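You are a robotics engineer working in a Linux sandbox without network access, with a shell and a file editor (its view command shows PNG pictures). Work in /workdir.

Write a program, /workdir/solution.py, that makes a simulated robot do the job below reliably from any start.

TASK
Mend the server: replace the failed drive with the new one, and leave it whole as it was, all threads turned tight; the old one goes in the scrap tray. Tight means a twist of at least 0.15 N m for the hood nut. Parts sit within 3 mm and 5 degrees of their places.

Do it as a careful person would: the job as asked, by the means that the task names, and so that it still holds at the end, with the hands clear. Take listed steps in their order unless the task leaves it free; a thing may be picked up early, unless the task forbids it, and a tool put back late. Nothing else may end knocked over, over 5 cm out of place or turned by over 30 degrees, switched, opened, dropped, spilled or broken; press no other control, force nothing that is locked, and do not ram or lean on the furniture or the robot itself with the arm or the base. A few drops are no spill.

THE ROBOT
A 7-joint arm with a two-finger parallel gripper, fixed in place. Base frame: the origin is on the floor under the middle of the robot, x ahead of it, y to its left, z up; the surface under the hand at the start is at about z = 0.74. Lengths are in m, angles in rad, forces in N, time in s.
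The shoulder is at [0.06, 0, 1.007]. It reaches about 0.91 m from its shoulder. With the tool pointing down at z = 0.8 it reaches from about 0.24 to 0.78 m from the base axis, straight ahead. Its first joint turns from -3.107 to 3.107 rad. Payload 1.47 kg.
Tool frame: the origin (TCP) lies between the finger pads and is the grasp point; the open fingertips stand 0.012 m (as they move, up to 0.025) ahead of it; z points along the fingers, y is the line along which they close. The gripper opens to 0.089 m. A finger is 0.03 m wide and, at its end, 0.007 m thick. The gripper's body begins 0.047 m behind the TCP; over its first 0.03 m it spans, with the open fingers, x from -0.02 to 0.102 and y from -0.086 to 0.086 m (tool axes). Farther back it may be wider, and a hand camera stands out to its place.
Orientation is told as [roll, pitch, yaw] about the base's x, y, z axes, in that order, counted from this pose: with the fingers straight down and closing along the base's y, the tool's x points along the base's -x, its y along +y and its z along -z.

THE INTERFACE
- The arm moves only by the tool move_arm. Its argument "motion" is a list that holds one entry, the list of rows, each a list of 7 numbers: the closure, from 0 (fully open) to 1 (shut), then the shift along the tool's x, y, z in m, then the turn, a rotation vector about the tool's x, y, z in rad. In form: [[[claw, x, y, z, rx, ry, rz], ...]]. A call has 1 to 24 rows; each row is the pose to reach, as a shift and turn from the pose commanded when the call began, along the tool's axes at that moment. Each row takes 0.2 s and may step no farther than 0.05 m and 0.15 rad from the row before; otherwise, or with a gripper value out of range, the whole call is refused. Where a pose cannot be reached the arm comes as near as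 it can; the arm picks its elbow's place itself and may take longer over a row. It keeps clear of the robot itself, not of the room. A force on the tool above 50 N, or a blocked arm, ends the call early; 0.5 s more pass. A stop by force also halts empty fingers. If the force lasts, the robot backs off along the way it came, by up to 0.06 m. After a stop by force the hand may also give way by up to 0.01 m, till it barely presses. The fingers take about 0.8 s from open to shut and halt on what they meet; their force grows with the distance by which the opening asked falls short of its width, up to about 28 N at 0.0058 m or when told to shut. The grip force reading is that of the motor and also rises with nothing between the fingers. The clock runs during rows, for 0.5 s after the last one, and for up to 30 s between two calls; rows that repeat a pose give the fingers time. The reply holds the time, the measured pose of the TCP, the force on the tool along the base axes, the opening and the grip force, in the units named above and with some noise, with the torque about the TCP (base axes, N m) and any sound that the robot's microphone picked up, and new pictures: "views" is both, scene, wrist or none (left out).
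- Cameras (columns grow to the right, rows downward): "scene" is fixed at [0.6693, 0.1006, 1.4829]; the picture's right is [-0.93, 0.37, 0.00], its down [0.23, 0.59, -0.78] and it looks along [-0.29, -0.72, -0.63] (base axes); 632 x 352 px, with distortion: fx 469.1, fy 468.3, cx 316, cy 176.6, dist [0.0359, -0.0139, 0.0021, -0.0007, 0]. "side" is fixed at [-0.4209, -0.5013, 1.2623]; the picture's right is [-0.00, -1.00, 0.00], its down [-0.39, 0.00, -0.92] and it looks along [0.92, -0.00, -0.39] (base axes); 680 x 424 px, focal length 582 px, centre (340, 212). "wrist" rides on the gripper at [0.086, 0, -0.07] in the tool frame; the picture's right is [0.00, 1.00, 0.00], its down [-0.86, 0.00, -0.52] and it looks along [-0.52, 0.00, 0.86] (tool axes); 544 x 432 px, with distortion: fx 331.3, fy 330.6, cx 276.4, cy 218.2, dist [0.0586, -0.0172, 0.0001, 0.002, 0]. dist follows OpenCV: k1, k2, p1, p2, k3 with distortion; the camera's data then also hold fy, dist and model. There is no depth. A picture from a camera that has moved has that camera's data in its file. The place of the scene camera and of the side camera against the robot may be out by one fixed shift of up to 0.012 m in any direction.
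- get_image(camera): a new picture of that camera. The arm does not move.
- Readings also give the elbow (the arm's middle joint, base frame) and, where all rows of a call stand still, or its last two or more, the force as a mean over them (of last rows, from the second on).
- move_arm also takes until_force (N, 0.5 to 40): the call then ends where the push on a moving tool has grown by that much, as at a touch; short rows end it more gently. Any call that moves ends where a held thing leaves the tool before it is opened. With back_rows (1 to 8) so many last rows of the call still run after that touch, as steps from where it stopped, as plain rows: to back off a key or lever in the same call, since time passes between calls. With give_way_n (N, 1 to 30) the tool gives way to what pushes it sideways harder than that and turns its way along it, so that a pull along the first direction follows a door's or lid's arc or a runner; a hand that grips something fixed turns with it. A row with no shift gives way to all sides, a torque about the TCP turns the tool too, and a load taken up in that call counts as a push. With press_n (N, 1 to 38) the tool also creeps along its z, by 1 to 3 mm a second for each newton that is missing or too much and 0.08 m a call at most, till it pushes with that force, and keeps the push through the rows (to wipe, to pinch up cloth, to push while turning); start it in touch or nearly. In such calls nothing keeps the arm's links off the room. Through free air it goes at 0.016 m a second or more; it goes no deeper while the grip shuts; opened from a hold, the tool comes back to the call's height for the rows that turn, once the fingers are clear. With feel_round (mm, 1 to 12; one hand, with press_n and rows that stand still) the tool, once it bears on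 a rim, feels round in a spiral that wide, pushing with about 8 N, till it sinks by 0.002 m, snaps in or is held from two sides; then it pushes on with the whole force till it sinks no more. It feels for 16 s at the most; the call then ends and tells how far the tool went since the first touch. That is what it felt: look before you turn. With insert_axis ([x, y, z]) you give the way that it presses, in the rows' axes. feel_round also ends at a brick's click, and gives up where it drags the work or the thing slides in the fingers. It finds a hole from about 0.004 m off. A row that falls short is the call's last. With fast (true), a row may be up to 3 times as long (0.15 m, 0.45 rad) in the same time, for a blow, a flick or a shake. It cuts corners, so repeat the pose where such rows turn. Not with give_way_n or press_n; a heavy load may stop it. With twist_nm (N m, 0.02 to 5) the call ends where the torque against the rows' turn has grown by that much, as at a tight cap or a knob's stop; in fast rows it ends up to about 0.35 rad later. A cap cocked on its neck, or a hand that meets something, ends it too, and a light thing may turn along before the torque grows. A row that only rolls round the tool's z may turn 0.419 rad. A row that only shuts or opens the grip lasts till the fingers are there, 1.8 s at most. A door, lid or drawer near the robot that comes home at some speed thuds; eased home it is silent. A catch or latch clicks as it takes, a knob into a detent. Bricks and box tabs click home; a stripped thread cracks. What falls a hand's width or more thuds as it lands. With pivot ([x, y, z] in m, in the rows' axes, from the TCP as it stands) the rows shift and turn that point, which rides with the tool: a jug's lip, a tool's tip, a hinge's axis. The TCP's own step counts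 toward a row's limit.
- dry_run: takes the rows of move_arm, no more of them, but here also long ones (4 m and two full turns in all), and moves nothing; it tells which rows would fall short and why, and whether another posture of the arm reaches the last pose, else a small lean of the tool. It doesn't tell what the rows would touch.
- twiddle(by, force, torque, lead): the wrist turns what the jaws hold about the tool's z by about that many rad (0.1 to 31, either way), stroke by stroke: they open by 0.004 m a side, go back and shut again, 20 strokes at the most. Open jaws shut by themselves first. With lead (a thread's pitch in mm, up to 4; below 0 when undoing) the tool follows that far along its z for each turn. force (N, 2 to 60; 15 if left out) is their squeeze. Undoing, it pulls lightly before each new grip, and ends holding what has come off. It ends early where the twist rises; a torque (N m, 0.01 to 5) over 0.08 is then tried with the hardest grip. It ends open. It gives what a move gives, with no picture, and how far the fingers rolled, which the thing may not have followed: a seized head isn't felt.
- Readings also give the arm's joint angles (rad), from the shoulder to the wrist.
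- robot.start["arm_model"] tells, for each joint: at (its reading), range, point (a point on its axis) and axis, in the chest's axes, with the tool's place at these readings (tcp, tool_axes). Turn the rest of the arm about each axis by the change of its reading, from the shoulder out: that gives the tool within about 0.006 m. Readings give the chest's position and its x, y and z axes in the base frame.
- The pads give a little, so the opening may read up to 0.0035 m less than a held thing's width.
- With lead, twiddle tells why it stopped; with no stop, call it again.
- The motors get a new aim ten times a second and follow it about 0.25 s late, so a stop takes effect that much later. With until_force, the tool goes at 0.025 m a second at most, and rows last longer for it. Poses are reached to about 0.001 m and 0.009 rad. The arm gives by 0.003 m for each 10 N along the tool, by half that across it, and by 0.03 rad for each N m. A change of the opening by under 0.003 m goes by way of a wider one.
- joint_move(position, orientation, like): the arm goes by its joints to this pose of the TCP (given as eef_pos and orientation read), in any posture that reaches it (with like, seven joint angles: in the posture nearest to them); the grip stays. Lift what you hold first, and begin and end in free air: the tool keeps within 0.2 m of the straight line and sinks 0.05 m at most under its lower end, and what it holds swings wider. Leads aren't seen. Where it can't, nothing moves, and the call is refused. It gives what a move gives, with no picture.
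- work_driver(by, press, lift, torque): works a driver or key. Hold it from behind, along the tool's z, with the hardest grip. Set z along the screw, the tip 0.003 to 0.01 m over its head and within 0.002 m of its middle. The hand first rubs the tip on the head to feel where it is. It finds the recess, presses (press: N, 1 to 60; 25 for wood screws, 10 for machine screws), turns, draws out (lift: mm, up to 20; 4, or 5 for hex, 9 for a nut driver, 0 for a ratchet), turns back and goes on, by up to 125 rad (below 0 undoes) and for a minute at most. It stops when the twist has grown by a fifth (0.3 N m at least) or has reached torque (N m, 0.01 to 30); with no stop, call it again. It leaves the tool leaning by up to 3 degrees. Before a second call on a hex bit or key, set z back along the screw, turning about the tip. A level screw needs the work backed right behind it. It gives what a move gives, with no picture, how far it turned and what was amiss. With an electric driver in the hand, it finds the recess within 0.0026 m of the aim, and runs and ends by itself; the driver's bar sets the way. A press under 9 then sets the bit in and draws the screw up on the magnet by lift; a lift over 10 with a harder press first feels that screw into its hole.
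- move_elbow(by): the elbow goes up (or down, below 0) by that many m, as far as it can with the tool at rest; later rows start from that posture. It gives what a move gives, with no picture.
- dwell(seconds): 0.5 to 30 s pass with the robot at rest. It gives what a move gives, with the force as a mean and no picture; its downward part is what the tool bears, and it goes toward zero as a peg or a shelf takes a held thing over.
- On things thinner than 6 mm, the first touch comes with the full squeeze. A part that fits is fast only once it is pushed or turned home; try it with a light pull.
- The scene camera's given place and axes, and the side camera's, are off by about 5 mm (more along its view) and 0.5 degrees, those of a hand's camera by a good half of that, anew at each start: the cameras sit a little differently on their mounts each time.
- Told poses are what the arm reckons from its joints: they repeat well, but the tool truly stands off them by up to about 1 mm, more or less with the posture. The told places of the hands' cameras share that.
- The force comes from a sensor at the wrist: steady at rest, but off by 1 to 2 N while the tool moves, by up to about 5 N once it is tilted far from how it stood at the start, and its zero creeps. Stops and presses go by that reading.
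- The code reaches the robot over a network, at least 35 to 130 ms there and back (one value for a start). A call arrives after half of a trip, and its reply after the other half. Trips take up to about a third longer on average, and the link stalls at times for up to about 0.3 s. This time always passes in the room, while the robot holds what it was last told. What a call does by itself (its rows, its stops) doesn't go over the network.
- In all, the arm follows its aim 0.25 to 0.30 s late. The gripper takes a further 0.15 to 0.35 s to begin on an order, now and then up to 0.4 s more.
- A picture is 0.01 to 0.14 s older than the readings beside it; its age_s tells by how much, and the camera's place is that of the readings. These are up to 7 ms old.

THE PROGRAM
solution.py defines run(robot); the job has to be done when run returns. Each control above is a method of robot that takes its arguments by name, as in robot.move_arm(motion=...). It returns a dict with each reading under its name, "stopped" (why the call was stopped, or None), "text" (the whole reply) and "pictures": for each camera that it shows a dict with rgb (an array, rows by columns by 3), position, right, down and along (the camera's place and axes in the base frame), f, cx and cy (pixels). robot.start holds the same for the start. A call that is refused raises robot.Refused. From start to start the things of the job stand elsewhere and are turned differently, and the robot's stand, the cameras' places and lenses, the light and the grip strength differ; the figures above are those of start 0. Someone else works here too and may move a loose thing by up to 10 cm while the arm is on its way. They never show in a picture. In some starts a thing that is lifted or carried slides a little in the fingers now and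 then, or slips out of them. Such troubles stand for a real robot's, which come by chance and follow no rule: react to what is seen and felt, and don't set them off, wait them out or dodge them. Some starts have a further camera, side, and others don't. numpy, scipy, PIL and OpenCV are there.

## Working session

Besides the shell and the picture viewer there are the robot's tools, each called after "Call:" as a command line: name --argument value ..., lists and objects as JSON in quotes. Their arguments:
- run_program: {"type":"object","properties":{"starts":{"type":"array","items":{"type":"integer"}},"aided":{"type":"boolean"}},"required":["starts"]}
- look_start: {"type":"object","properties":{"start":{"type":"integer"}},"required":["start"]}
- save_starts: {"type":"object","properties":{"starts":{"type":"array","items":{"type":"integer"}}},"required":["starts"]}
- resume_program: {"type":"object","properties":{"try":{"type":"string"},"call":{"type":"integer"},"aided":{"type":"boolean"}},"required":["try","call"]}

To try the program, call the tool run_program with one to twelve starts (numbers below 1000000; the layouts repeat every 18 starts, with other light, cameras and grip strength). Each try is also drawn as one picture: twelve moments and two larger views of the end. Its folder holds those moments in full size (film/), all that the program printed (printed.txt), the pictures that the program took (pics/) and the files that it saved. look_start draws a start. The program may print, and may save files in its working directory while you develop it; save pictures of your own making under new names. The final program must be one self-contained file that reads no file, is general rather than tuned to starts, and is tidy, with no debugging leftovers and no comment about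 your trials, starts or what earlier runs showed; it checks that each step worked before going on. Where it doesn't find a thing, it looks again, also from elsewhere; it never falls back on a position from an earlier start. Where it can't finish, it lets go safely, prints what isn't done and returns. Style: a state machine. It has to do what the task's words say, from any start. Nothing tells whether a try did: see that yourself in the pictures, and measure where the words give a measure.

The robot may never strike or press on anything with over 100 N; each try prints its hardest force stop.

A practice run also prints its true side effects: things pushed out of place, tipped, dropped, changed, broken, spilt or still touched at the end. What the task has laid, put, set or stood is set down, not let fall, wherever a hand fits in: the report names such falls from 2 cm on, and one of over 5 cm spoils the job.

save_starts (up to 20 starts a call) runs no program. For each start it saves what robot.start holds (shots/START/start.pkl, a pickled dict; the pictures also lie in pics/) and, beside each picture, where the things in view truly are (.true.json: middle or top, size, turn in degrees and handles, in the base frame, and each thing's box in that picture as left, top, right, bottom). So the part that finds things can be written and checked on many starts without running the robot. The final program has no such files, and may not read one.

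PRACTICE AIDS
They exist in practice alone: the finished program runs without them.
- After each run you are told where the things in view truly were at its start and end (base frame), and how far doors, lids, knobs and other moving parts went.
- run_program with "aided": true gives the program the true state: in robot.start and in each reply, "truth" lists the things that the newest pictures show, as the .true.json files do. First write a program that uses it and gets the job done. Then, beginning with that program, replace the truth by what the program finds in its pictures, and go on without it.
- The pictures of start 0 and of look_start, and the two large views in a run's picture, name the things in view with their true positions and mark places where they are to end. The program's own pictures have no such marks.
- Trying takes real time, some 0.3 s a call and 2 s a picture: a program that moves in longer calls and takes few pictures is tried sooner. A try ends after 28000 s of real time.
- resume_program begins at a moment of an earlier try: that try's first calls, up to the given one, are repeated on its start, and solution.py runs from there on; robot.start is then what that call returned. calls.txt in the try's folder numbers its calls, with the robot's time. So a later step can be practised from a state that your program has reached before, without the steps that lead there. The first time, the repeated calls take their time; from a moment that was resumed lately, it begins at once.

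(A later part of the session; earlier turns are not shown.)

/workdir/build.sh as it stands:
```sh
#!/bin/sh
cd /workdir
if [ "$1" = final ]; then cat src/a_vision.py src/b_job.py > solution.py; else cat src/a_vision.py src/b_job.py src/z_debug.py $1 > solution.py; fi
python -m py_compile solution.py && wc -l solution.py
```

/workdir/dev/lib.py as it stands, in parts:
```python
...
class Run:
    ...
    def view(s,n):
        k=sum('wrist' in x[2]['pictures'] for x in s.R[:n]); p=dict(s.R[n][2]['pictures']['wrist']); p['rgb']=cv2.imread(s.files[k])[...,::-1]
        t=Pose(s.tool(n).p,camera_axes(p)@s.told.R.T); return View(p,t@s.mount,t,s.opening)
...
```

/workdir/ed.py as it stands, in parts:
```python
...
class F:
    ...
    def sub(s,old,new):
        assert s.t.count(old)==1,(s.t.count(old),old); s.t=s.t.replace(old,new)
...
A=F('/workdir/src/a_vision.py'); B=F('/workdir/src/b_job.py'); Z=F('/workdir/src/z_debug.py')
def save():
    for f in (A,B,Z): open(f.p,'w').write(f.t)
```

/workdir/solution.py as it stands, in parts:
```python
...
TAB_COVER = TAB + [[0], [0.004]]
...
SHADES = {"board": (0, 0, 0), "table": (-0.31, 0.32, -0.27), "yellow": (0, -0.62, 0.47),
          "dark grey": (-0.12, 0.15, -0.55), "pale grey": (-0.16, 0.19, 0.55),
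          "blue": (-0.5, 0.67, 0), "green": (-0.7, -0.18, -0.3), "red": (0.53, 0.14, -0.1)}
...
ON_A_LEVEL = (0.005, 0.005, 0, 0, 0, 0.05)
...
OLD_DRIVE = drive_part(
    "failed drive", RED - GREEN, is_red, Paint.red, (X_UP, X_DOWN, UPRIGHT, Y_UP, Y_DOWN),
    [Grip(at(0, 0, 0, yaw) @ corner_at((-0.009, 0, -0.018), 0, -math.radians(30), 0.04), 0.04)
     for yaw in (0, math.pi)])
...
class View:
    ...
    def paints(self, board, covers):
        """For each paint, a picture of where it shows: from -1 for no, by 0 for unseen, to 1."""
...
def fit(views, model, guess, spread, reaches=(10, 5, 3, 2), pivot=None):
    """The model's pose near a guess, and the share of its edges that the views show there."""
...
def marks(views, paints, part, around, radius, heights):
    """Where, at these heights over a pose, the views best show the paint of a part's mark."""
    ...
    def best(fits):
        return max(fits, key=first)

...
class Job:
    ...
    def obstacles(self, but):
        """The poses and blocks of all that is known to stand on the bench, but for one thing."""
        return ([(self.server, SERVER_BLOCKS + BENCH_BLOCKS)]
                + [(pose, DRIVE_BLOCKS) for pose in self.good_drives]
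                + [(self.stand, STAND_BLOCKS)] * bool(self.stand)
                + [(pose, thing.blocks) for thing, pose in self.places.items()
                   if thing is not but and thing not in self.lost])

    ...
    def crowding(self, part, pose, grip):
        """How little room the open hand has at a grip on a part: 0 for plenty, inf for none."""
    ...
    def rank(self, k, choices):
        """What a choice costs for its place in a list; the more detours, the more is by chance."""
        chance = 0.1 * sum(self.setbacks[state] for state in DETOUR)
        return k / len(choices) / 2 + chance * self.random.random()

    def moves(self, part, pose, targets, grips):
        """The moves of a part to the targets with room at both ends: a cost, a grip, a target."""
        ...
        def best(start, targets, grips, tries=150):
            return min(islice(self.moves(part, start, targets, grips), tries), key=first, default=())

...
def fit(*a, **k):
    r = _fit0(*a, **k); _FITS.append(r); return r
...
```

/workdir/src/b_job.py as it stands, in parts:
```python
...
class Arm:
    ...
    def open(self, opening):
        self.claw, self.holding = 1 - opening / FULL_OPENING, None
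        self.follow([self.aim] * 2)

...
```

```bash
cd /workdir; sed -n 1,420p src/b_job.py
```

```text
class Camera:
    """The wrist camera, and how it sits on the tool."""

    def __init__(self, robot, arm):
        self.robot, self.arm = robot, arm
        picture = robot.start["pictures"]["wrist"]
        self.told = arm.pose.inverse() @ Pose(picture["position"], camera_axes(picture))
        self.mount = self.told

    def look(self):
        picture = self.robot.get_image(camera="wrist")["pictures"]["wrist"]
        tool = Pose(self.arm.pose.p, camera_axes(picture) @ self.told.R.T)
        return View(picture, tool @ self.mount, tool, self.arm.opening)

    def aimed_at(self, point, distance, yaw, tilt=0.45, roll=0.0):
        """The tool's pose that has a point in the free part of the picture, above the fingers."""
        turn = at(0, 0, 0, yaw).nudged((0, 0, 0, roll, 0, 0)) @ hand((0, 0, 0), 0, tilt)
        return Pose(point - turn(self.told((0, -0.17 * distance, distance))), turn.R)

    def calibrate(self, sightings, server):
        """Sets the mount so that views of the hood from all sides agree, and the fingers show
        where they are. Gives the server's pose and the pixels by which the edges still miss."""
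        rims = [view.match(view.edges_of(hood_top, pose), pose, 2) for view, pose in sightings]
        views, fingers = [view for view, _ in sightings], []

        def misses(x):
            for view in views:
                view.camera = view.tool @ self.told.nudged(x[:6])
            return np.concatenate([rim(server.nudged(x[6:12])) - x[12] for rim in rims]
                                  + [finger(view.tool) for finger, view in zip(fingers, views)])

        x, spread = np.zeros(13), [0.005] * 3 + [0.01] * 3 + [0.02] * 3 + [0.002, 0.002, 0.1, 1]
        for scale in (20, 5, 1):
            x = robust_solve(misses, x, spread, scale)
        fingers += [view.match(finger_edges(view.opening), view.tool, 4) for view in views]
        for scale in (2, 0.6):
            x = robust_solve(misses, x, spread, scale)
        self.mount = self.told.nudged(x[:6])
        return server.nudged(x[6:12]).upright(), np.median(np.abs(misses(x)))


# ---------------------------------------------------------------- the arm

class Setback(Exception):
    """A step didn't work out."""


class Awkward(Setback):
    """A part lies so that it can't be taken in a grip that the job needs."""

    def __init__(self, part):
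        super().__init__(f"the {part.name} lies awkwardly")
        self.part = part


class Arm:
    """Moves the tool to poses in the base frame, and notices when a held thing is gone.

    pose is where the tool is; aim is the commanded pose, from which the rows count; holding is
    the grip that the fingers are in; cramped tells that the arm fell short in its posture;
    heard_pop tells that a drive was heard to leave its socket.
    """

    def __init__(self, robot):
        self.robot, self.claw, self.holding = robot, 0.0, None
        self.cramped = self.heard_pop = False
        self.note(robot.start)

    def note(self, reply):
        turn = Rotation.from_euler("xyz", reply["orientation"]).as_matrix()
        self.pose = self.aim = Pose(reply["eef_pos"], turn @ FINGERS_DOWN)
        self.opening, self.joints = reply["opening"], reply["joint angles"]
        self.heard_pop |= "pop" in reply.get("heard", "")
        stop = reply["stopped"] or ""
        grip = self.holding
        if grip and (abs(self.opening - grip.width) > grip.slack or "left the" in stop):
            self.holding = None
            raise Setback("the part isn't in the fingers")
        return stop

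    def move(self, poses, **options):
        rows = [[self.claw, *self.aim.nudge_to(pose).tolist()] for pose in poses]
        return self.note(self.robot.move_arm(motion=[rows], **options))

    def follow(self, poses, **options):
        """Goes through the poses; tells whether it was stopped on the way."""
        if self.move(poses, **options):
            return True
        miss = self.pose.nudge_to(poses[-1])
        if np.linalg.norm(miss[:3]) > 0.01 or np.linalg.norm(miss[3:]) > 0.1:
            self.cramped = True
            raise Setback("the arm doesn't reach")
        self.aim = self.pose.nudged(0.75 * miss)
        return False

    def swing(self, target):
        """Goes to a pose by the joints, into the posture with the elbow up."""
        self.cramped = False
        self.note(self.robot.joint_move(
            position=target.p.tolist(),
            orientation=Rotation.from_matrix(target.R @ FINGERS_DOWN).as_euler("xyz").tolist(),
            like=[azimuth(target.p), 0.0, 0.0, 1.7, 0.0, 1.4, last_joint(target)]))

    def raise_elbow(self):
        self.note(self.robot.move_elbow(by=0.3))

    def go(self, target, step=0.035, **options):
        """Goes straight to a pose, turning the way that keeps the last joint in its range.

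        Tells whether it was stopped on the way.
        """
        def last_joint_after(path):
            angles = np.unwrap([last_joint(pose) for pose in [self.aim, *path]])
            return abs(self.joints[6] + angles[-1] - angles[0])

        spin = wrap(target.yaw - self.aim.yaw)
        path = route(self.aim, target, spin, step)
        if last_joint_after(path) > max(2.9, abs(self.joints[6]) + 0.1):
            path = min((route(self.aim, target, spin + k * math.tau, step) for k in (0, 1, -1)),
                       key=last_joint_after)
        return any(self.follow(path[i:i + 23] + path[i:i + 23][-1:], **options)
                   for i in range(0, len(path), 23))

    def feel(self, target, force=4, step=0.004):
        """Goes gently toward a pose; tells whether something stands in the way."""
        for _ in range(5):
            before = self.pose.p
            if not self.go(target, step, until_force=force):
                return False
            if np.linalg.norm(self.pose.p - before) < 0.001:
                break
            step = 0.002
        return True

    def ease_down(self, target):
        """Comes down to a pose in short steps, each of which lessens the last one's miss.

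        Tells whether it got there.
        """
        for height in (0.008, 0.003, 0):
            if self.feel(backed_off(target, height), step=0.005):
                break
        return np.linalg.norm(self.pose.p - target.p) < 0.0025

    def feel_round(self, press):
        """Presses down and feels round for the opening that the held thing has missed."""
        self.move([self.aim] * 3, press_n=press, feel_round=3,
                  insert_axis=(self.aim.R.T @ -UP).tolist())

    def close(self, grip):
        self.claw, self.holding = 1.0, grip
        self.follow([self.aim] * 2)

    def open(self, opening):
        self.claw, self.holding = 1 - opening / FULL_OPENING, None
        self.follow([self.aim] * 2)

    def twiddle(self, way, **options):
        """Turns the nut on (1) or off (-1) for a while; gives the reason for an early stop."""
        self.holding = None
        stop = self.note(self.robot.twiddle(by=31 * way, lead=way, force=20, **options))
        self.claw = 1 - self.opening / FULL_OPENING
        return stop

    def twist(self, torque):
        """Slowly turns the held nut on; tells whether it came to resist with that torque."""
        turns = [self.aim.nudged((0, 0, 0, 0, 0, 0.025 * k)) for k in range(1, 25)]
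        return "torque" in self.move(turns, twist_nm=torque)


# ---------------------------------------------------------------- the job

FOOT = (0, 0, -DRIVE_LENGTH)
BESIDE_THE_SERVER = 0.12  # where a held drive shows against the board
SNUG_TORQUE, TIGHT_TORQUE = 0.2, 0.3
MOST_SETBACKS = 10
LOOKOUTS = [at(x, y, 0.06) for x in (-0.25, -0.1, 0.1, 0.25) for y in (-0.08, 0.09)]

Step = namedtuple("Step", "next if_empty_handed aim")
STEPS = {
    "find_server": Step("calibrate", "find_server", "find the server"),
    "calibrate": Step("survey", "find_server", "measure the server"),
    "survey": Step("unscrew_nut", "survey", "find the tray and the new drive"),
    "unscrew_nut": Step("park_nut", "unscrew_nut", "unscrew the hood nut"),
    "park_nut": Step("lift_hood", "unscrew_nut", "put the nut aside"),
    "lift_hood": Step("park_hood", "lift_hood", "lift the hood off"),
    "park_hood": Step("pull_old_drive", "lift_hood", "put the hood aside"),
    "pull_old_drive": Step("scrap_old_drive", "pull_old_drive", "pull the failed drive"),
    "scrap_old_drive": Step("fetch_new_drive", "pull_old_drive", "lay it in the scrap tray"),
    "fetch_new_drive": Step("insert_new_drive", "fetch_new_drive", "fetch the new drive"),
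    "insert_new_drive": Step("press_drives", "fetch_new_drive", "put it in the empty bay"),
    "press_drives": Step("fetch_hood", "fetch_new_drive", "press the drives home"),
    "fetch_hood": Step("fit_hood", "fetch_hood", "fetch the hood"),
    "fit_hood": Step("fetch_nut", "fetch_hood", "put the hood back on"),
    "fetch_nut": Step("start_nut", "fetch_nut", "fetch the nut"),
    "start_nut": Step("run_nut_down", "fetch_nut", "set it on the stud"),
    "run_nut_down": Step("tighten_nut", "fetch_nut", "screw it down"),
    "tighten_nut": Step("done", "fetch_nut", "turn it tight"),
}
DETOUR = {
    "lift_awkward_part": Step("set_part_right", "resume", "lift a part that lies awkwardly"),
    "set_part_right": Step("resume", "resume", "set that part down better"),
}


class Job:
    """The state machine. Each state is a method that checks its own work; it may name the
    state to go to in place of the next one, or raise a Setback."""

    def __init__(self, robot):
        self.robot, self.arm = robot, Arm(robot)
        self.camera = Camera(robot, self.arm)
        self.server = self.stand = self.bay = self.tip = self.board_shade = None
        self.places, self.lost = {}, set()
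        self.part = self.grip = self.held = self.targets = self.awkward = None
        self.setbacks, self.random = Counter(), np.random.default_rng(0)

    def run(self):
        state = step = "find_server"
        while state != "done" and max(self.setbacks.values(), default=0) < MOST_SETBACKS:
            entry = (STEPS | DETOUR)[state]
            try:
                state = getattr(self, state)() or entry.next
            except (Setback, self.robot.Refused) as trouble:
                print(f"Trying to {entry.aim}: {trouble}")
                if isinstance(trouble, Awkward):
                    state, self.awkward = "lift_awkward_part", trouble.part
                self.setbacks[state] += 1
                if not isinstance(trouble, Awkward) and not self.arm.holding:
                    self.note_loss()
                    state = entry.if_empty_handed
            state = step if state == "resume" else state
            step = step if state in DETOUR else state
        self.withdraw()
        left = list(STEPS)[list(STEPS).index(step):] if step in STEPS else []
        print("Not done: " + "; ".join(STEPS[s].aim for s in left) if left else "Job done.")

    # -- getting about

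    @property
    def board(self):
        return self.server.raised(-SERVER_HEIGHT)

    @property
    def stud(self):
        return self.server @ at(STUD_X, 0, 0)

    @property
    def good_drives(self):
        return [self.server @ bay for bay in BAYS if bay is not self.bay]

    def obstacles(self, but):
        """The poses and blocks of all that is known to stand on the bench, but for one thing."""
        return ([(self.server, SERVER_BLOCKS + BENCH_BLOCKS)]
                + [(pose, DRIVE_BLOCKS) for pose in self.good_drives]
                + [(self.stand, STAND_BLOCKS)] * bool(self.stand)
                + [(pose, thing.blocks) for thing, pose in self.places.items()
                   if thing is not but and thing not in self.lost])

    def clear_height(self, *tools):
        """The TCP's height at which the hand passes over everything, with what it holds turned
        as it is now, as at any of these poses, or hanging free. A lost part may stand high."""
        tops = [self.server.p[2] + (0.13 if self.lost - {TRAY} else 0.022)]
        tops += [pose(points_in(thing.blocks))[:, 2].max() for thing, pose in self.places.items()
                 if thing is not self.part and thing not in self.lost]
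        points = self.held(self.part.points) if self.part else np.zeros((1, 3))
        downs = [unit(points.mean(0) - PADS)] + [-tool.R[2] for tool in (self.arm.pose, *tools)]
        return max(tops) + 0.015 + max(0.03, (points @ np.transpose(downs)).max())

    def rise(self, step=0.02, *tools):
        height = self.clear_height(*tools)
        if self.arm.pose.p[2] < height - 0.005:
            self.arm.go(self.arm.aim.at_height(height), step)

    def fly_over(self, target):
        """Goes to a pose, or to above it if it is lower than the clear height."""
        self.rise(0.02, target)
        if self.arm.cramped:
            ease = self.server @ hand((0, -0.1, 0), FACING)
            self.arm.swing(ease.at_height(self.clear_height(ease) + 0.07))
        elif abs(self.arm.joints[2]) > 0.7:
            self.arm.raise_elbow()
        if self.arm.go(target.at_height(max(target.p[2], self.clear_height(target)))):
            raise Setback("the arm was stopped on its way")

    def travel(self, target):
        self.fly_over(target)
        if self.arm.aim.p[2] > target.p[2] + 0.002 and self.arm.go(target, until_force=10):
            raise Setback("the arm was stopped on its way down")

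    def crowding(self, part, pose, grip):
        """How little room the open hand has at a grip on a part: 0 for plenty, inf for none."""
        tool = pose @ grip.tool
        total = strain(tool)
        if total > 1:
            return math.inf
        fingers, body = hand_points(grip.opening)
        for place, blocks in [(pose, part.blocks), (self.server @ LEAFLET, [LEAFLET_BLOCK]),
                              *self.obstacles(part)]:
            for points, least, plenty in ((fingers, 0.0005, 0.005), (body, 0.004, 0.016)):
                gap = gaps((place.inverse() @ tool)(points), blocks).min()
                if gap < least:
                    return math.inf
                total += max(0, 1 - gap / plenty) * (place is not pose)
        return total

    def roomiest(self, part, pose, grips):
        """The grip on a part that leaves the hand most room, or None; earlier ones are better."""
        costs = [self.crowding(part, pose, grip) + self.rank(k, grips) for k, grip in enumerate(grips)]
        return grips[np.argmin(costs)] if min(costs) < math.inf else None

    def rank(self, k, choices):
        """What a choice costs for its place in a list; the more detours, the more is by chance."""
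        chance = 0.1 * sum(self.setbacks[state] for state in DETOUR)
        return k / len(choices) / 2 + chance * self.random.random()

    def moves(self, part, pose, targets, grips):
        """The moves of a part to the targets with room at both ends: a cost, a grip, a target."""
        at_start = cache(partial(self.crowding, part, pose))
        pairs = [(self.rank(i, grips) + 2 * self.rank(k, targets), grip, target)
                 for (i, grip), (k, target) in product(enumerate(grips), enumerate(targets))
                 if target.R[2] @ grip.tool.R[:, 2] < -0.35]
        for rank, grip, target in sorted(pairs, key=first):
            if at_start(grip) < math.inf:
                cost = rank + at_start(grip) + self.crowding(part, target.raised(0.008), grip)
                if cost < math.inf:
                    yield cost, grip, target

    def plan_move(self, part, pose, places):
        """The grip and the target for a move after which a part can be taken as the job needs;
        else for the first of two such moves; else for any move into the open; else nothing."""
        def best(start, targets, grips, tries=150):
            return min(islice(self.moves(part, start, targets, grips), tries), key=first, default=())

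        def by_way_of(place):
            move = best(pose, [place], grips, 10)
            onward = move and best(place, goals, part.grips_at(place), 10)
            return onward and (move[0] + 2 * onward[0], *move[1:])

        grips = [grip for grip in part.grips_at(pose) if self.crowding(part, pose, grip) < math.inf]
        places = [place for place in places if np.abs(pose.nudge_to(place)).max() > 0.1]
        goals = [place for place in places if self.roomiest(part, place, part.grips)]
        turned_over = sorted(places, key=lambda place: place.R[2] @ pose.R[2] > 0.9)
        unturned = [part.resting_at(Pose(place.p).at_height(self.board.p[2]), pose.R)
                    for place in goals]
        return (best(pose, goals, grips)
                or min(filter(None, map(by_way_of, places)), key=first, default=())
                or best(pose, turned_over, grips)
                or best(pose, unturned, part.rough_grips_at(pose, self.server.yaw)))[1:]

    # -- looking

    def look(self, thing=None):
        """Takes a picture, and notes what hides things in it: the held part and, if it is taken
        to find a thing, all the others."""
        view = self.camera.look()
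        view.screens += [(self.held_pose(), self.part.blocks)] if self.part else []
        if thing:
            view.screens += self.obstacles(thing) + [(pose, [TAB_COVER]) for pose in self.good_drives]
        return view

    def look_at(self, pose, distance, thing=None, tilt=0.45, roll=0.0):
        """Looks down on a pose, at the nearest tilt at which the arm is at ease."""
        tilts = sorted(np.arange(0, 0.95, 0.05), key=lambda other: abs(other - tilt))
        stances = [self.camera.aimed_at(pose.p, distance, self.server.yaw + FACING, other, roll)
                   for other in tilts]
        stance = min(stances, key=lambda stance: max(
            strain(stance), (0.38 - np.linalg.norm(stance(WRIST)[:2])) / 0.1))
        self.fly_over(stance)
        return self.look(thing)

    def search_level(self, thing, place):
        """Looks for an upright thing on the level of a place, also from other sides."""
        for x, y, distance in ((0, 0, 0.3), (-0.14, -0.03, 0.36), (0.14, -0.03, 0.36)):
            view = self.look_at(Pose(place.p + self.server.R @ (x, y, 0)), distance, thing)
            pose = view.locate(thing, place, 0.2)
            if pose:
                return pose
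        raise Setback(f"the {thing.name} isn't to be seen")

    def search_bench(self, part, place):
        """Looks over the bench for a part's mark, starting at a place, and at each from 3 sides."""
        def distance(point):
            return np.linalg.norm((point - place.p)[:2])

        covers = [(self.server @ LEAFLET, LEAFLET_BLOCK), (self.server, OFF_THE_TABLE)]
        covers += [(pose, TAB_COVER) for pose in self.good_drives if part is NEW_DRIVE]
        lookouts, tried = [self.board @ pose for pose in LOOKOUTS], []
        self.arm.open(FULL_OPENING)
        for lookout in sorted(lookouts, key=lambda pose: distance(pose.p)):
            view = self.look_at(lookout, 0.36, part)
            seen = marks([view], [view.paints(self.board_shade, covers)], part, lookout, 0.2, (0, 0.001))
            for point in sorted(seen[:3], key=distance):
                if any(np.linalg.norm(point - other) < 0.04 for other in tried):
                    continue
                tried.append(point)
                views = [self.look_at(Pose(point), 0.34, part, tilt, roll)
                         for tilt, roll in ((0.3, -0.35), (0.75, 0), (0.3, 0.35))] + [view]
                paints = [view.paints(self.board_shade, covers) for view in views]
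                for mark in marks(views, paints, part, Pose(point), 0.08, (-0.06, 0.2))[:1]:
                    pose = resting_pose(views, paints, part, mark, self.board, self.obstacles(part))
                    if pose:
                        return pose
        raise Setback(f"the {part.name} isn't to be seen")

    def find(self, thing):
        """Where a thing is; a lost one is searched for."""
        if thing in self.lost:
            search = self.search_bench if isinstance(thing, Part) else self.search_level
            self.places[thing] = search(thing, self.places[thing])
            self.lost.remove(thing)
        return self.places[thing]

    def confirm(self, thing, within):
        """Sees that an upright thing is within so much of its known place; gives the view."""
        view, place = self.look(thing), self.places[thing]
        pose = view.locate(thing, place, min(10 * within, 0.11), turn=0.5)
        if not pose:
```

```bash
cd /workdir; sed -n 420,830p src/b_job.py
```

```text
        if not pose:
            self.lost.add(thing)
            raise Setback(f"the {thing.name} isn't where it should be")
        self.places[thing] = pose
        if np.linalg.norm(pose.p - place.p) > within:
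            raise Setback(f"the {thing.name} has moved")
        return view

    def find_open_server(self):
        for x, distance in ((0, 0.22), (-0.03, 0.3), (0.03, 0.36)):
            view = self.look_at(self.server @ at(x, 0, 0), distance, tilt=math.radians(20))
            pose = view.locate(OPEN_SERVER, self.server, 0.11)
            if pose:
                self.server = pose
                return view
        raise Setback("the server's bays aren't to be seen")

    def find_places(self, part, sides=(UPRIGHT,)):
        """The places on the board where a part can be set down on one of these sides."""
        now, wish = self.find(part), self.board @ at(*part.spot, 0)
        for x in (0, 0.2, -0.2):
            view = self.look_at(wish @ at(x, 0, 0), 0.42, part)
            places = [view.free_places(part, side, wish @ at(x, 0, 0), now) for side in sides]
            if places[0]:
                return sum(places, [])
        raise Setback("there is no free place on the board")

    def place_in_tray(self):
        """How the held drive is best laid in the tray: flat, or with its tab a little raised."""
        floor = self.find(TRAY) @ at(0, 0, TRAY_WALL - TRAY_HEIGHT)
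        away = math.copysign(math.pi / 2, -(floor.R.T @ floor.p)[1])
        places = [OLD_DRIVE.resting_at(floor @ at(0, 0, 0, yaw) @ at(-0.003, 0, 0),
                                       rot(Y_AXIS * math.radians(lean)) @ rot(UP * flip))
                  for yaw, lean, flip in product((away, -away), (90, 78), (0, math.pi))]
        return self.easiest(places)

    def easiest(self, places):
        """The place for the held part that leaves the hand most room; earlier ones are better."""
        return places[np.argmin([self.crowding(self.part, place, self.grip) + k / len(places)
                                 for k, place in enumerate(places)])]

    def held_pose(self):
        return self.arm.pose @ self.held

    def see_held(self):
        """Measures how the held part has slid or swung in the fingers, and gives its pose.

        Other grips than the job's show little of the part, so there only a good fit counts.
        """
        view, fits = self.camera.look(), []
        pivot = at(*view.tool(PADS), view.tool.yaw)
        lever = pivot.inverse() @ view.tool @ self.held
        for swing in sorted(np.arange(-0.8, 0.81, 0.1), key=abs):
            fits += [fit([view], self.part.whole, pivot.nudged((0, 0, -slide, 0, swing, 0)) @ lever,
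                         self.part.play, pivot=pivot) for slide in np.arange(0, 0.021, 0.004)]
            pose, share = max(fits, key=lambda found: found[1])
            if share > 0.7 or self.part.play is SLID:
                break
        if share > (0.55 if self.grip in self.part.grips else 0.75):
            self.held = view.tool.inverse() @ pose
        return self.held_pose()

    def lies_in_tray(self, part):
        points = (self.find(TRAY).inverse() @ self.find(part))(part.points)
        return (np.abs(points[:, :2]) - TRAY_HALF).max() < 0.005 and points[:, 2].max() < 0.005

    # -- handling

    def way_out(self, part, tool, opening):
        """Where the open hand is free of a part: above, or behind if the part would hook it."""
        fingers = np.vstack([backed_off(tool, height)(hand_points(opening)[0])
                             for height in np.arange(0.01, 0.07, 0.003)])
        hooked = clearance(fingers, [(self.places[part], part.blocks)]) < 0
        return tool.nudged((0, 0, -0.06, 0, 0, 0)) if hooked else backed_off(tool, 0.06)

    def reach_for(self, part, grip=None):
        """Brings the open fingers round a part: in a given grip, or in the one for the job that
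        has the most room. A part that stands upright is measured again on the way."""
        self.put_back()
        pose = self.find(part)
        measure = not grip and is_upright(pose) and part is not OLD_DRIVE
        if not grip:
            grip = self.roomiest(part, pose, part.grips)
            if not grip:
                raise Awkward(part)
        self.rise()
        self.arm.open(grip.opening)
        self.travel(self.way_out(part, pose @ grip.tool, grip.opening).raised(0.01))
        views = [self.confirm(part, 0.012)] if measure else []
        self.arm.go(self.way_out(part, self.places[part] @ grip.tool, grip.opening))
        if not self.arm.ease_down(self.places[part] @ grip.tool):
            self.lost.add(part)
            raise Setback(f"something is in the way round the {part.name}")
        if measure:
            views.append(self.confirm(part, 0.003))
            self.places[part] = fit(views, part.whole, self.places[part], AT_ANY_LEVEL)[0]
        self.part, self.grip = part, grip
        self.held = self.arm.pose.inverse() @ self.places[part]

    def lift(self, step):
        """Closes the fingers on the part, eases it out of its seat and lifts it clear."""
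        self.arm.close(self.grip)
        self.arm.go(backed_off(self.arm.aim, 0.01), 0.003)
        self.rise(step)

    def let_go(self, clearance=0.015):
        self.places[self.part], self.part = self.held_pose(), None
        self.arm.open(min(self.grip.width + clearance, FULL_OPENING))

    def note_loss(self):
        """The part that the hand was after isn't in it, and so has to be searched for."""
        if self.part:
            self.lost.add(self.part)
            self.let_go()

    def set_down(self, target):
        """Sets the held part down. If it has swung further than the hand can make up for, its
        lowest point goes down first, and the rest is lowered about that."""
        def above(height):
            points = (turn @ self.held)(part.points)
            low = points[:, 2] < points[:, 2].min() + 0.002
            return Pose((target(part.points) - points)[low].mean(0), turn.R).raised(height)

        part = self.part
        self.fly_over(target @ self.grip.tool)
        self.see_held()
        grip = Grip(self.held.inverse(), self.grip.width)
        if self.crowding(part, target.raised(0.008), grip) == math.inf:
            grip = self.grip
        turn = Pose((0, 0, 0), target.R @ grip.tool.R)
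        self.travel(above(0.04))
        self.arm.feel(above(0.012), step=0.005)
        self.arm.feel(above(-0.004), step=0.002)
        swing = Rotation.from_matrix(target.R @ self.see_held().R.T).as_rotvec() @ turn.R[:, 1]
        steps = round(abs(swing) / 0.12)
        for _ in range(steps):
            self.held = Pose(PADS, rot(swing / steps * Y_AXIS)) @ Pose(PADS).inverse() @ self.held
            self.arm.feel(above(-0.002), step=0.003)
        if self.held_pose()(part.points)[:, 2].min() - target(part.points)[:, 2].min() > 0.01:
            raise Setback(f"the {part.name} doesn't come down where it should")
        self.let_go()
        self.arm.go(self.way_out(part, self.arm.aim, self.grip.opening), 0.01)
        self.places[part] = target
        self.rise()

    def park(self):
        """Puts the held part aside, and sees that it stands there."""
        part = self.part
        self.set_down(self.easiest(self.targets))
        self.confirm(part, math.inf)

    def seat(self, target, catch, force):
        """Lowers the held part into its place, at whose mouth it may catch that high above."""
        if not self.arm.ease_down(target.raised(catch + 0.002) @ self.held.inverse()):
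            raise Setback(f"something is in the {self.part.name}'s way")
        self.arm.feel(target.raised(-0.006) @ self.held.inverse(), force, step=0.002)
        if self.see_held().p[2] - target.p[2] > catch / 2:
            self.arm.feel_round(10)
            if self.see_held().p[2] - target.p[2] > catch / 2:
                raise Setback(f"the {self.part.name} doesn't go into its place")

    def take_nut(self):
        """Takes the nut, turning it off the stud if it is on it."""
        self.reach_for(NUT)
        axis = self.places[NUT].p[:2]
        if np.linalg.norm(axis - self.stud.p[:2]) < 0.005:
            for _ in range(6):
                if "come off" in self.arm.twiddle(-1):
                    break
                self.arm.go(hand((*axis, self.arm.pose.p[2]), self.arm.pose.yaw))
            else:
                raise Setback("the nut doesn't come off")
            self.held = self.grip.tool.inverse()
            self.places[NUT] = self.held_pose()
        self.lift(0.012)

    def put_back(self):
        """Puts what the hand still holds back where it came from."""
        if self.part:
            target = self.places[self.part] @ self.held.inverse()
            self.fly_over(target)
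            self.arm.feel(target.raised(-0.003))
            self.note_loss()

    def withdraw(self):
        """Frees the hand and takes it clear."""
        for action in (self.put_back, self.note_loss, lambda: self.server and self.arm.go(
                self.arm.aim.at_height(max(self.arm.aim.p[2], self.clear_height() + 0.08)))):
            try:
                action()
            except (Setback, self.robot.Refused) as trouble:
                print(f"Trying to take the hand clear: {trouble}")

    # -- the states

    def find_server(self):
        level = at(0, 0, TABLE_HEIGHT + BOARD_THICKNESS + SERVER_HEIGHT)
        fixed = [View(p) for name, p in self.robot.start["pictures"].items() if name != "wrist"]
        places = [pose.p for view in fixed if (pose := view.locate(CLOSED_SERVER, level, 0.8))]
        scene = fixed[0].camera
        centre = scene.p + scene.R[:, 2] * (TABLE_HEIGHT - scene.p[2]) / scene.R[2, 2]
        places += [(level @ at(0, 0, 0, azimuth(centre) + turn))((0.6, 0, 0))
                   for turn in (0, 0.5, -0.5)]
        for place in places:
            self.arm.swing(self.camera.aimed_at(place, 0.38, azimuth(-place)))
            self.server = self.camera.look().locate(CLOSED_SERVER, Pose(place), 0.3)
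            if self.server:
                return
        raise Setback("the server isn't to be seen")

    def calibrate(self):
        overview = self.camera.aimed_at((0, 0, 0), 0.3, FACING)
        sightings = []
        for stance in (overview, hand((0, -0.05, 0.11), 0), hand((STUD_X, 0, 0.09), FACING),
                       hand((0, -0.05, 0.11), math.pi)):
            self.travel(self.server @ stance)
            view = self.camera.look()
            pose = view.locate(CLOSED_SERVER, self.server, 0.03)
            if not pose:
                raise Setback("the hood isn't where it was seen")
            sightings.append((view, pose))
        self.server, miss = self.camera.calibrate(sightings, self.server)
        if miss > 0.5:
            raise Setback("the views of the hood don't agree")
        self.places = {NUT: self.stud.raised(NUT_HEIGHT), HOOD: self.server}

    def survey(self):
        self.stand = self.search_level(NEW_DRIVE, self.board @ at(0.18, 0, DRIVE_LENGTH))
        self.places[NEW_DRIVE] = self.stand
        self.places[TRAY] = self.search_level(TRAY, self.board @ at(0.27, 0, TRAY_HEIGHT))
        view = self.look_at(self.board @ at(*NUT.spot, 0), 0.36)
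        points = self.board(grid(0.4, 0.16) - (0, 0.02, 0))
        self.board_shade = np.median(shade(view.colours(points)[view.shows(points)]), 0)

    def unscrew_nut(self):
        if self.find(NUT).p[2] < self.board.p[2] + 0.03 and not self.lies_in_tray(NUT):
            return "lift_hood"
        self.targets = self.find_places(NUT)
        self.take_nut()

    def park_nut(self):
        self.park()

    def lift_hood(self):
        pose = self.find(HOOD)
        if is_upright(pose) and abs(pose.p[2] - self.board.p[2] - HOOD_HEIGHT) < 0.0025:
            return "pull_old_drive"
        self.targets = self.find_places(HOOD)
        self.reach_for(HOOD)
        self.lift(0.01)

    def park_hood(self):
        self.fly_over(self.server @ at(HOOD.spot[0], 0, 0) @ self.grip.tool)
        self.park()

    def pull_old_drive(self):
        if not self.bay:
            view = self.find_open_server()
            failed = [bay for bay in BAYS if is_red(view, self.server @ bay)]
            if len(failed) != 1:
                raise Setback("no drive has the red tab of a failed one")
            self.bay = failed[0]
            self.places[OLD_DRIVE] = self.server @ self.bay
        self.lost.add(TRAY)
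        if self.lies_in_tray(OLD_DRIVE):
            return "fetch_new_drive"
        self.reach_for(OLD_DRIVE)
        self.lift(0.01)

    def scrap_old_drive(self):
        try:
            self.set_down(self.place_in_tray())
        finally:
            self.lost.add(TRAY)
        rim = self.find(TRAY)
        flat = levelled(self.places[OLD_DRIVE])
        flat = flat.at_height(rim.p[2] + TRAY_WALL - TRAY_HEIGHT + 0.0085)
        view = self.look_at(rim, 0.3)
        self.places[OLD_DRIVE], share = fit([view], OLD_DRIVE.whole, flat, ON_A_LEVEL, (20, 10, 5, 2))
        if share < 0.6 or not self.lies_in_tray(OLD_DRIVE):
            self.lost.add(OLD_DRIVE)
            raise Setback("the drive isn't seen to lie in the tray")

    def fetch_new_drive(self):
        offset = (self.server @ self.bay).nudge_to(self.find(NEW_DRIVE))
        if (np.abs(offset) < (0.005, 0.005, 0.02, 0.1, 0.1, 0.2)).all():
            return "press_drives"
        self.reach_for(NEW_DRIVE)
        self.lift(0.008)

    def insert_new_drive(self):
        catch = DRIVE_LENGTH - TAB_LEVEL + DECK_LEVEL
        self.fly_over(self.server @ at(BESIDE_THE_SERVER, 0, 0) @ self.grip.tool)
        self.see_held()
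        if np.linalg.norm((self.grip.tool @ self.held)(FOOT) - FOOT) > 0.005:
            self.targets = self.find_places(NEW_DRIVE)
            self.park()
            raise Setback("the drive has slid in the fingers and needs a new grip")
        self.server = self.look().locate(OPEN_SERVER, self.server, 0.11) or self.server
        target = self.server @ self.bay
        self.travel(target.raised(catch + 0.03) @ self.held.inverse())
        self.arm.feel(target.raised(catch + 0.008) @ self.held.inverse())
        self.arm.feel(target.raised(catch + 0.002) @ self.held.inverse())
        self.arm.feel(target.raised(0.004) @ self.held.inverse(), 5)
        if self.held_pose().p[2] - target.p[2] > 0.03:
            self.arm.feel_round(8)
            if self.held_pose().p[2] - target.p[2] > 0.03:
                raise Setback("the drive doesn't go into its bay")
        self.let_go(0.004)

    def press_drives(self):
        """Presses on all the tabs, as the work beside a drive may have loosened it."""
        self.rise()
        self.arm.open(0.0)
        self.arm.heard_pop, heights = False, []
        presses = [self.server @ bay @ hand((0, 0, fingertip(0)), FACING) for bay in BAYS]
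        self.travel(presses[0].raised(0.03))
        for press in presses:
            self.arm.feel(press.raised(0.02), step=0.005)
            self.arm.feel(press.raised(0.004))
            self.arm.go(press.raised(-0.008), 0.001, until_force=7)
            heights.append(self.arm.pose.p[2] - press.p[2])
            self.arm.go(press.raised(0.025))
        self.rise()
        self.arm.open(0.03)
        view = self.find_open_server()
        if np.ptp(heights) > 0.002 or not is_green(view, self.server @ self.bay):
            self.lost.add(NEW_DRIVE)
            raise Setback("the new drive isn't level with the others")
        self.places[NEW_DRIVE] = self.server @ self.bay
        if self.arm.heard_pop:
            raise Setback("a drive has come loose")

    def fetch_hood(self):
        if self.arm.heard_pop:
            return "lift_hood"
        self.reach_for(HOOD)
        self.lift(0.015)

    def fit_hood(self):
        self.travel(self.server.raised(0.06) @ self.held.inverse())
        self.see_held()
        self.seat(self.server, 0.017, 5)
        self.let_go()
        self.rise()
        self.places[HOOD] = self.server
        self.confirm(HOOD, 0.003)
        if self.arm.heard_pop:
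            raise Setback("a drive has come loose under the hood")

    def fetch_nut(self):
        self.take_nut()

    def start_nut(self):
        self.travel(self.stud.raised(0.09) @ NUT.grips[0].tool)
        self.see_held()
        self.tip = self.camera.look().locate(STUD, self.stud.raised(STUD_HEIGHT), 0.003)
        if not self.tip:
            raise Setback("the stud isn't to be seen")
        target = self.tip.raised(THREAD_LENGTH + NUT_HEIGHT - STUD_HEIGHT)
        self.seat(at(*target.p, self.held_pose().yaw), STUD_HEIGHT - THREAD_LENGTH, 4)

    def run_nut_down(self):
        self.places[NUT], self.part = self.tip.raised(NUT_HEIGHT - STUD_HEIGHT), None
        for _ in range(6):
            if "torque asked" in self.arm.twiddle(1, torque=SNUG_TORQUE):
                return
            self.arm.go(hand((*self.tip.p[:2], self.server.p[2] + 0.03), self.arm.pose.yaw))
        raise Setback("the nut doesn't come to a stop")

    def tighten_nut(self):
        seated, grip = self.places[NUT], NUT.grips[0]
        self.arm.go(seated.raised(0.002) @ grip.tool)
        self.arm.close(grip)
        tight = self.arm.twist(TIGHT_TORQUE)
        self.arm.open(grip.opening)
        if not tight:
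            raise Setback("the nut doesn't come tight")
        self.travel(seated.raised(0.05) @ grip.tool)
        pose = recognise(self.camera.look(), NUT, [seated], UP_AND_DOWN)
        if not pose or abs(pose.p[2] - seated.p[2]) > 0.0025:
            self.lost.add(NUT)
            raise Setback("the nut isn't down on the hood")

    def lift_awkward_part(self):
        part = self.awkward
        self.put_back()
        move = self.plan_move(part, self.find(part), self.find_places(part, part.sides))
        if not move:
            self.lost.add(part)
            raise Setback(f"there is no room to grip the {part.name}")
        grip, *self.targets = move
        self.reach_for(part, grip)
        self.lift(0.01)

    def set_part_right(self):
        if not self.targets:
            return "lift_awkward_part"
        self.set_down(self.targets.pop())
        self.lost.add(self.awkward)


def run(robot):
    Job(robot).run()
```

```bash
cd /workdir; cp -r src tmp/src_v8; ./build.sh final; awk 'length>100 {print FILENAME": "FNR": "length": "$0}' src/a_vision.py src/b_job.py; cat > tmp/unused.py <<'E'
import ast,re,sys,collections
src=open('solution.py').read()
t=ast.parse(src)
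defs=[]
for n in ast.walk(t):
    if isinstance(n,(ast.FunctionDef,ast.ClassDef)): defs.append(n.name)
for n in t.body:
    if isinstance(n,ast.Assign):
        for x in ast.walk(n):
            if isinstance(x,ast.Name) and isinstance(x.ctx,ast.Store): defs.append(x.id)
    if isinstance(n,(ast.Import,ast.ImportFrom)):
        for a in n.names: defs.append(a.asname or a.name)
words=collections.Counter(re.findall(r'\w+',src))
print([d for d in defs if words[d]<2])
# unused locals / args
for f in ast.walk(t):
    if isinstance(f,ast.FunctionDef):
        st={x.id for x in ast.walk(f) if isinstance(x,ast.Name) and isinstance(x.ctx,ast.Store)}|{a.arg for a in f.args.args}
        ld={x.id for x in ast.walk(f) if isinstance(x,ast.Name) and isinstance(x.ctx,ast.Load)}
        u=st-ld-{'_','self'}
        if u: print(f.name,u)
E
python tmp/unused.py; cat ed.py
```

```text
1723 solution.py
src/a_vision.py: 668: 101:         far = np.linalg.norm([(shades - known) * (1, 1, 0.18) for known in SHADES.values()], axis=-1)
src/a_vision.py: 743: 102:         peaks = np.argwhere((best == maximum_filter(best, size)) & (best > 0.1 * len(edges)) & inside)
src/b_job.py: 311: 103:         costs = [self.crowding(part, pose, grip) + self.rank(k, grips) for k, grip in enumerate(grips)]
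src/b_job.py: 335: 101:             return min(islice(self.moves(part, start, targets, grips), tries), key=first, default=())
src/b_job.py: 361: 102:             view.screens += self.obstacles(thing) + [(pose, [TAB_COVER]) for pose in self.good_drives]
src/b_job.py: 394: 105:             seen = marks([view], [view.paints(self.board_shade, covers)], part, lookout, 0.2, (0, 0.001))
src/b_job.py: 698: 102:         self.places[OLD_DRIVE], share = fit([view], OLD_DRIVE.whole, flat, ON_A_LEVEL, (20, 10, 5, 2))
['__call__', '__matmul__']
stud_tip {'eye'}
any_colour {'view', 'pose'}
search {'score'}
"""tiny edit helper: from ed import *; A.sub(old,new); B.sub(...); save()"""
class F:
    def __init__(s,p): s.p=p; s.t=open(p).read()
    def sub(s,old,new):
        assert s.t.count(old)==1,(s.t.count(old),old); s.t=s.t.replace(old,new)
    def between(s,a,b,new):
        assert s.t.count(a)==1,(s.t.count(a),a); i=s.t.index(a); j=s.t.index(b,i+1) if b else len(s.t); s.t=s.t[:i]+new+s.t[j:]
A=F('/workdir/src/a_vision.py'); B=F('/workdir/src/b_job.py'); Z=F('/workdir/src/z_debug.py')
def save():
    for f in (A,B,Z): open(f.p,'w').write(f.t)
```

```bash
cd /workdir; cat > tmp/e2.py <<'E'
from ed import *
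A.sub("""        far = np.linalg.norm([(shades - known) * (1, 1, 0.18) for known in SHADES.values()], axis=-1)
""","""        far = np.array([np.linalg.norm((shades - known) * (1, 1, 0.18), axis=-1)
                        for known in SHADES.values()])
""")
A.sub("""        peaks = np.argwhere((best == maximum_filter(best, size)) & (best > 0.1 * len(edges)) & inside)
        peaks = sorted(peaks, key=lambda peak: -best[tuple(peak)])[:8]
""","""        peaks = (best == maximum_filter(best, size)) & (best > 0.1 * len(edges)) & inside
        peaks = sorted(np.argwhere(peaks), key=lambda peak: -best[tuple(peak)])[:8]
""")
B.sub("""        costs = [self.crowding(part, pose, grip) + self.rank(k, grips) for k, grip in enumerate(grips)]
""","""        costs = [self.crowding(part, pose, grip) + self.rank(k, grips)
                 for k, grip in enumerate(grips)]
""")
B.sub("""            return min(islice(self.moves(part, start, targets, grips), tries), key=first, default=())
""","""            moves = islice(self.moves(part, start, targets, grips), tries)
            return min(moves, key=first, default=())
""")
B.sub("""            view.screens += self.obstacles(thing) + [(pose, [TAB_COVER]) for pose in self.good_drives]
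""","""            view.screens += self.obstacles(thing)
            view.screens += [(pose, [TAB_COVER]) for pose in self.good_drives]
""")
B.sub("""            seen = marks([view], [view.paints(self.board_shade, covers)], part, lookout, 0.2, (0, 0.001))
""","""            paints = [view.paints(self.board_shade, covers)]
            seen = marks([view], paints, part, lookout, 0.2, (0, 0.001))
""")
B.sub("""        self.places[OLD_DRIVE], share = fit([view], OLD_DRIVE.whole, flat, ON_A_LEVEL, (20, 10, 5, 2))
""","""        pose, share = fit([view], OLD_DRIVE.whole, flat, ON_A_LEVEL, (20, 10, 5, 2))
        self.places[OLD_DRIVE] = pose
""")
save()
E
PYTHONPATH=. python tmp/e2.py; ./build.sh final; awk 'length>100' solution.py; cp solution.py tmp/final_v8.py; md5sum solution.py
```

```text
1729 solution.py
6a7942ca83a21f2447834ec5f752c330  solution.py
```

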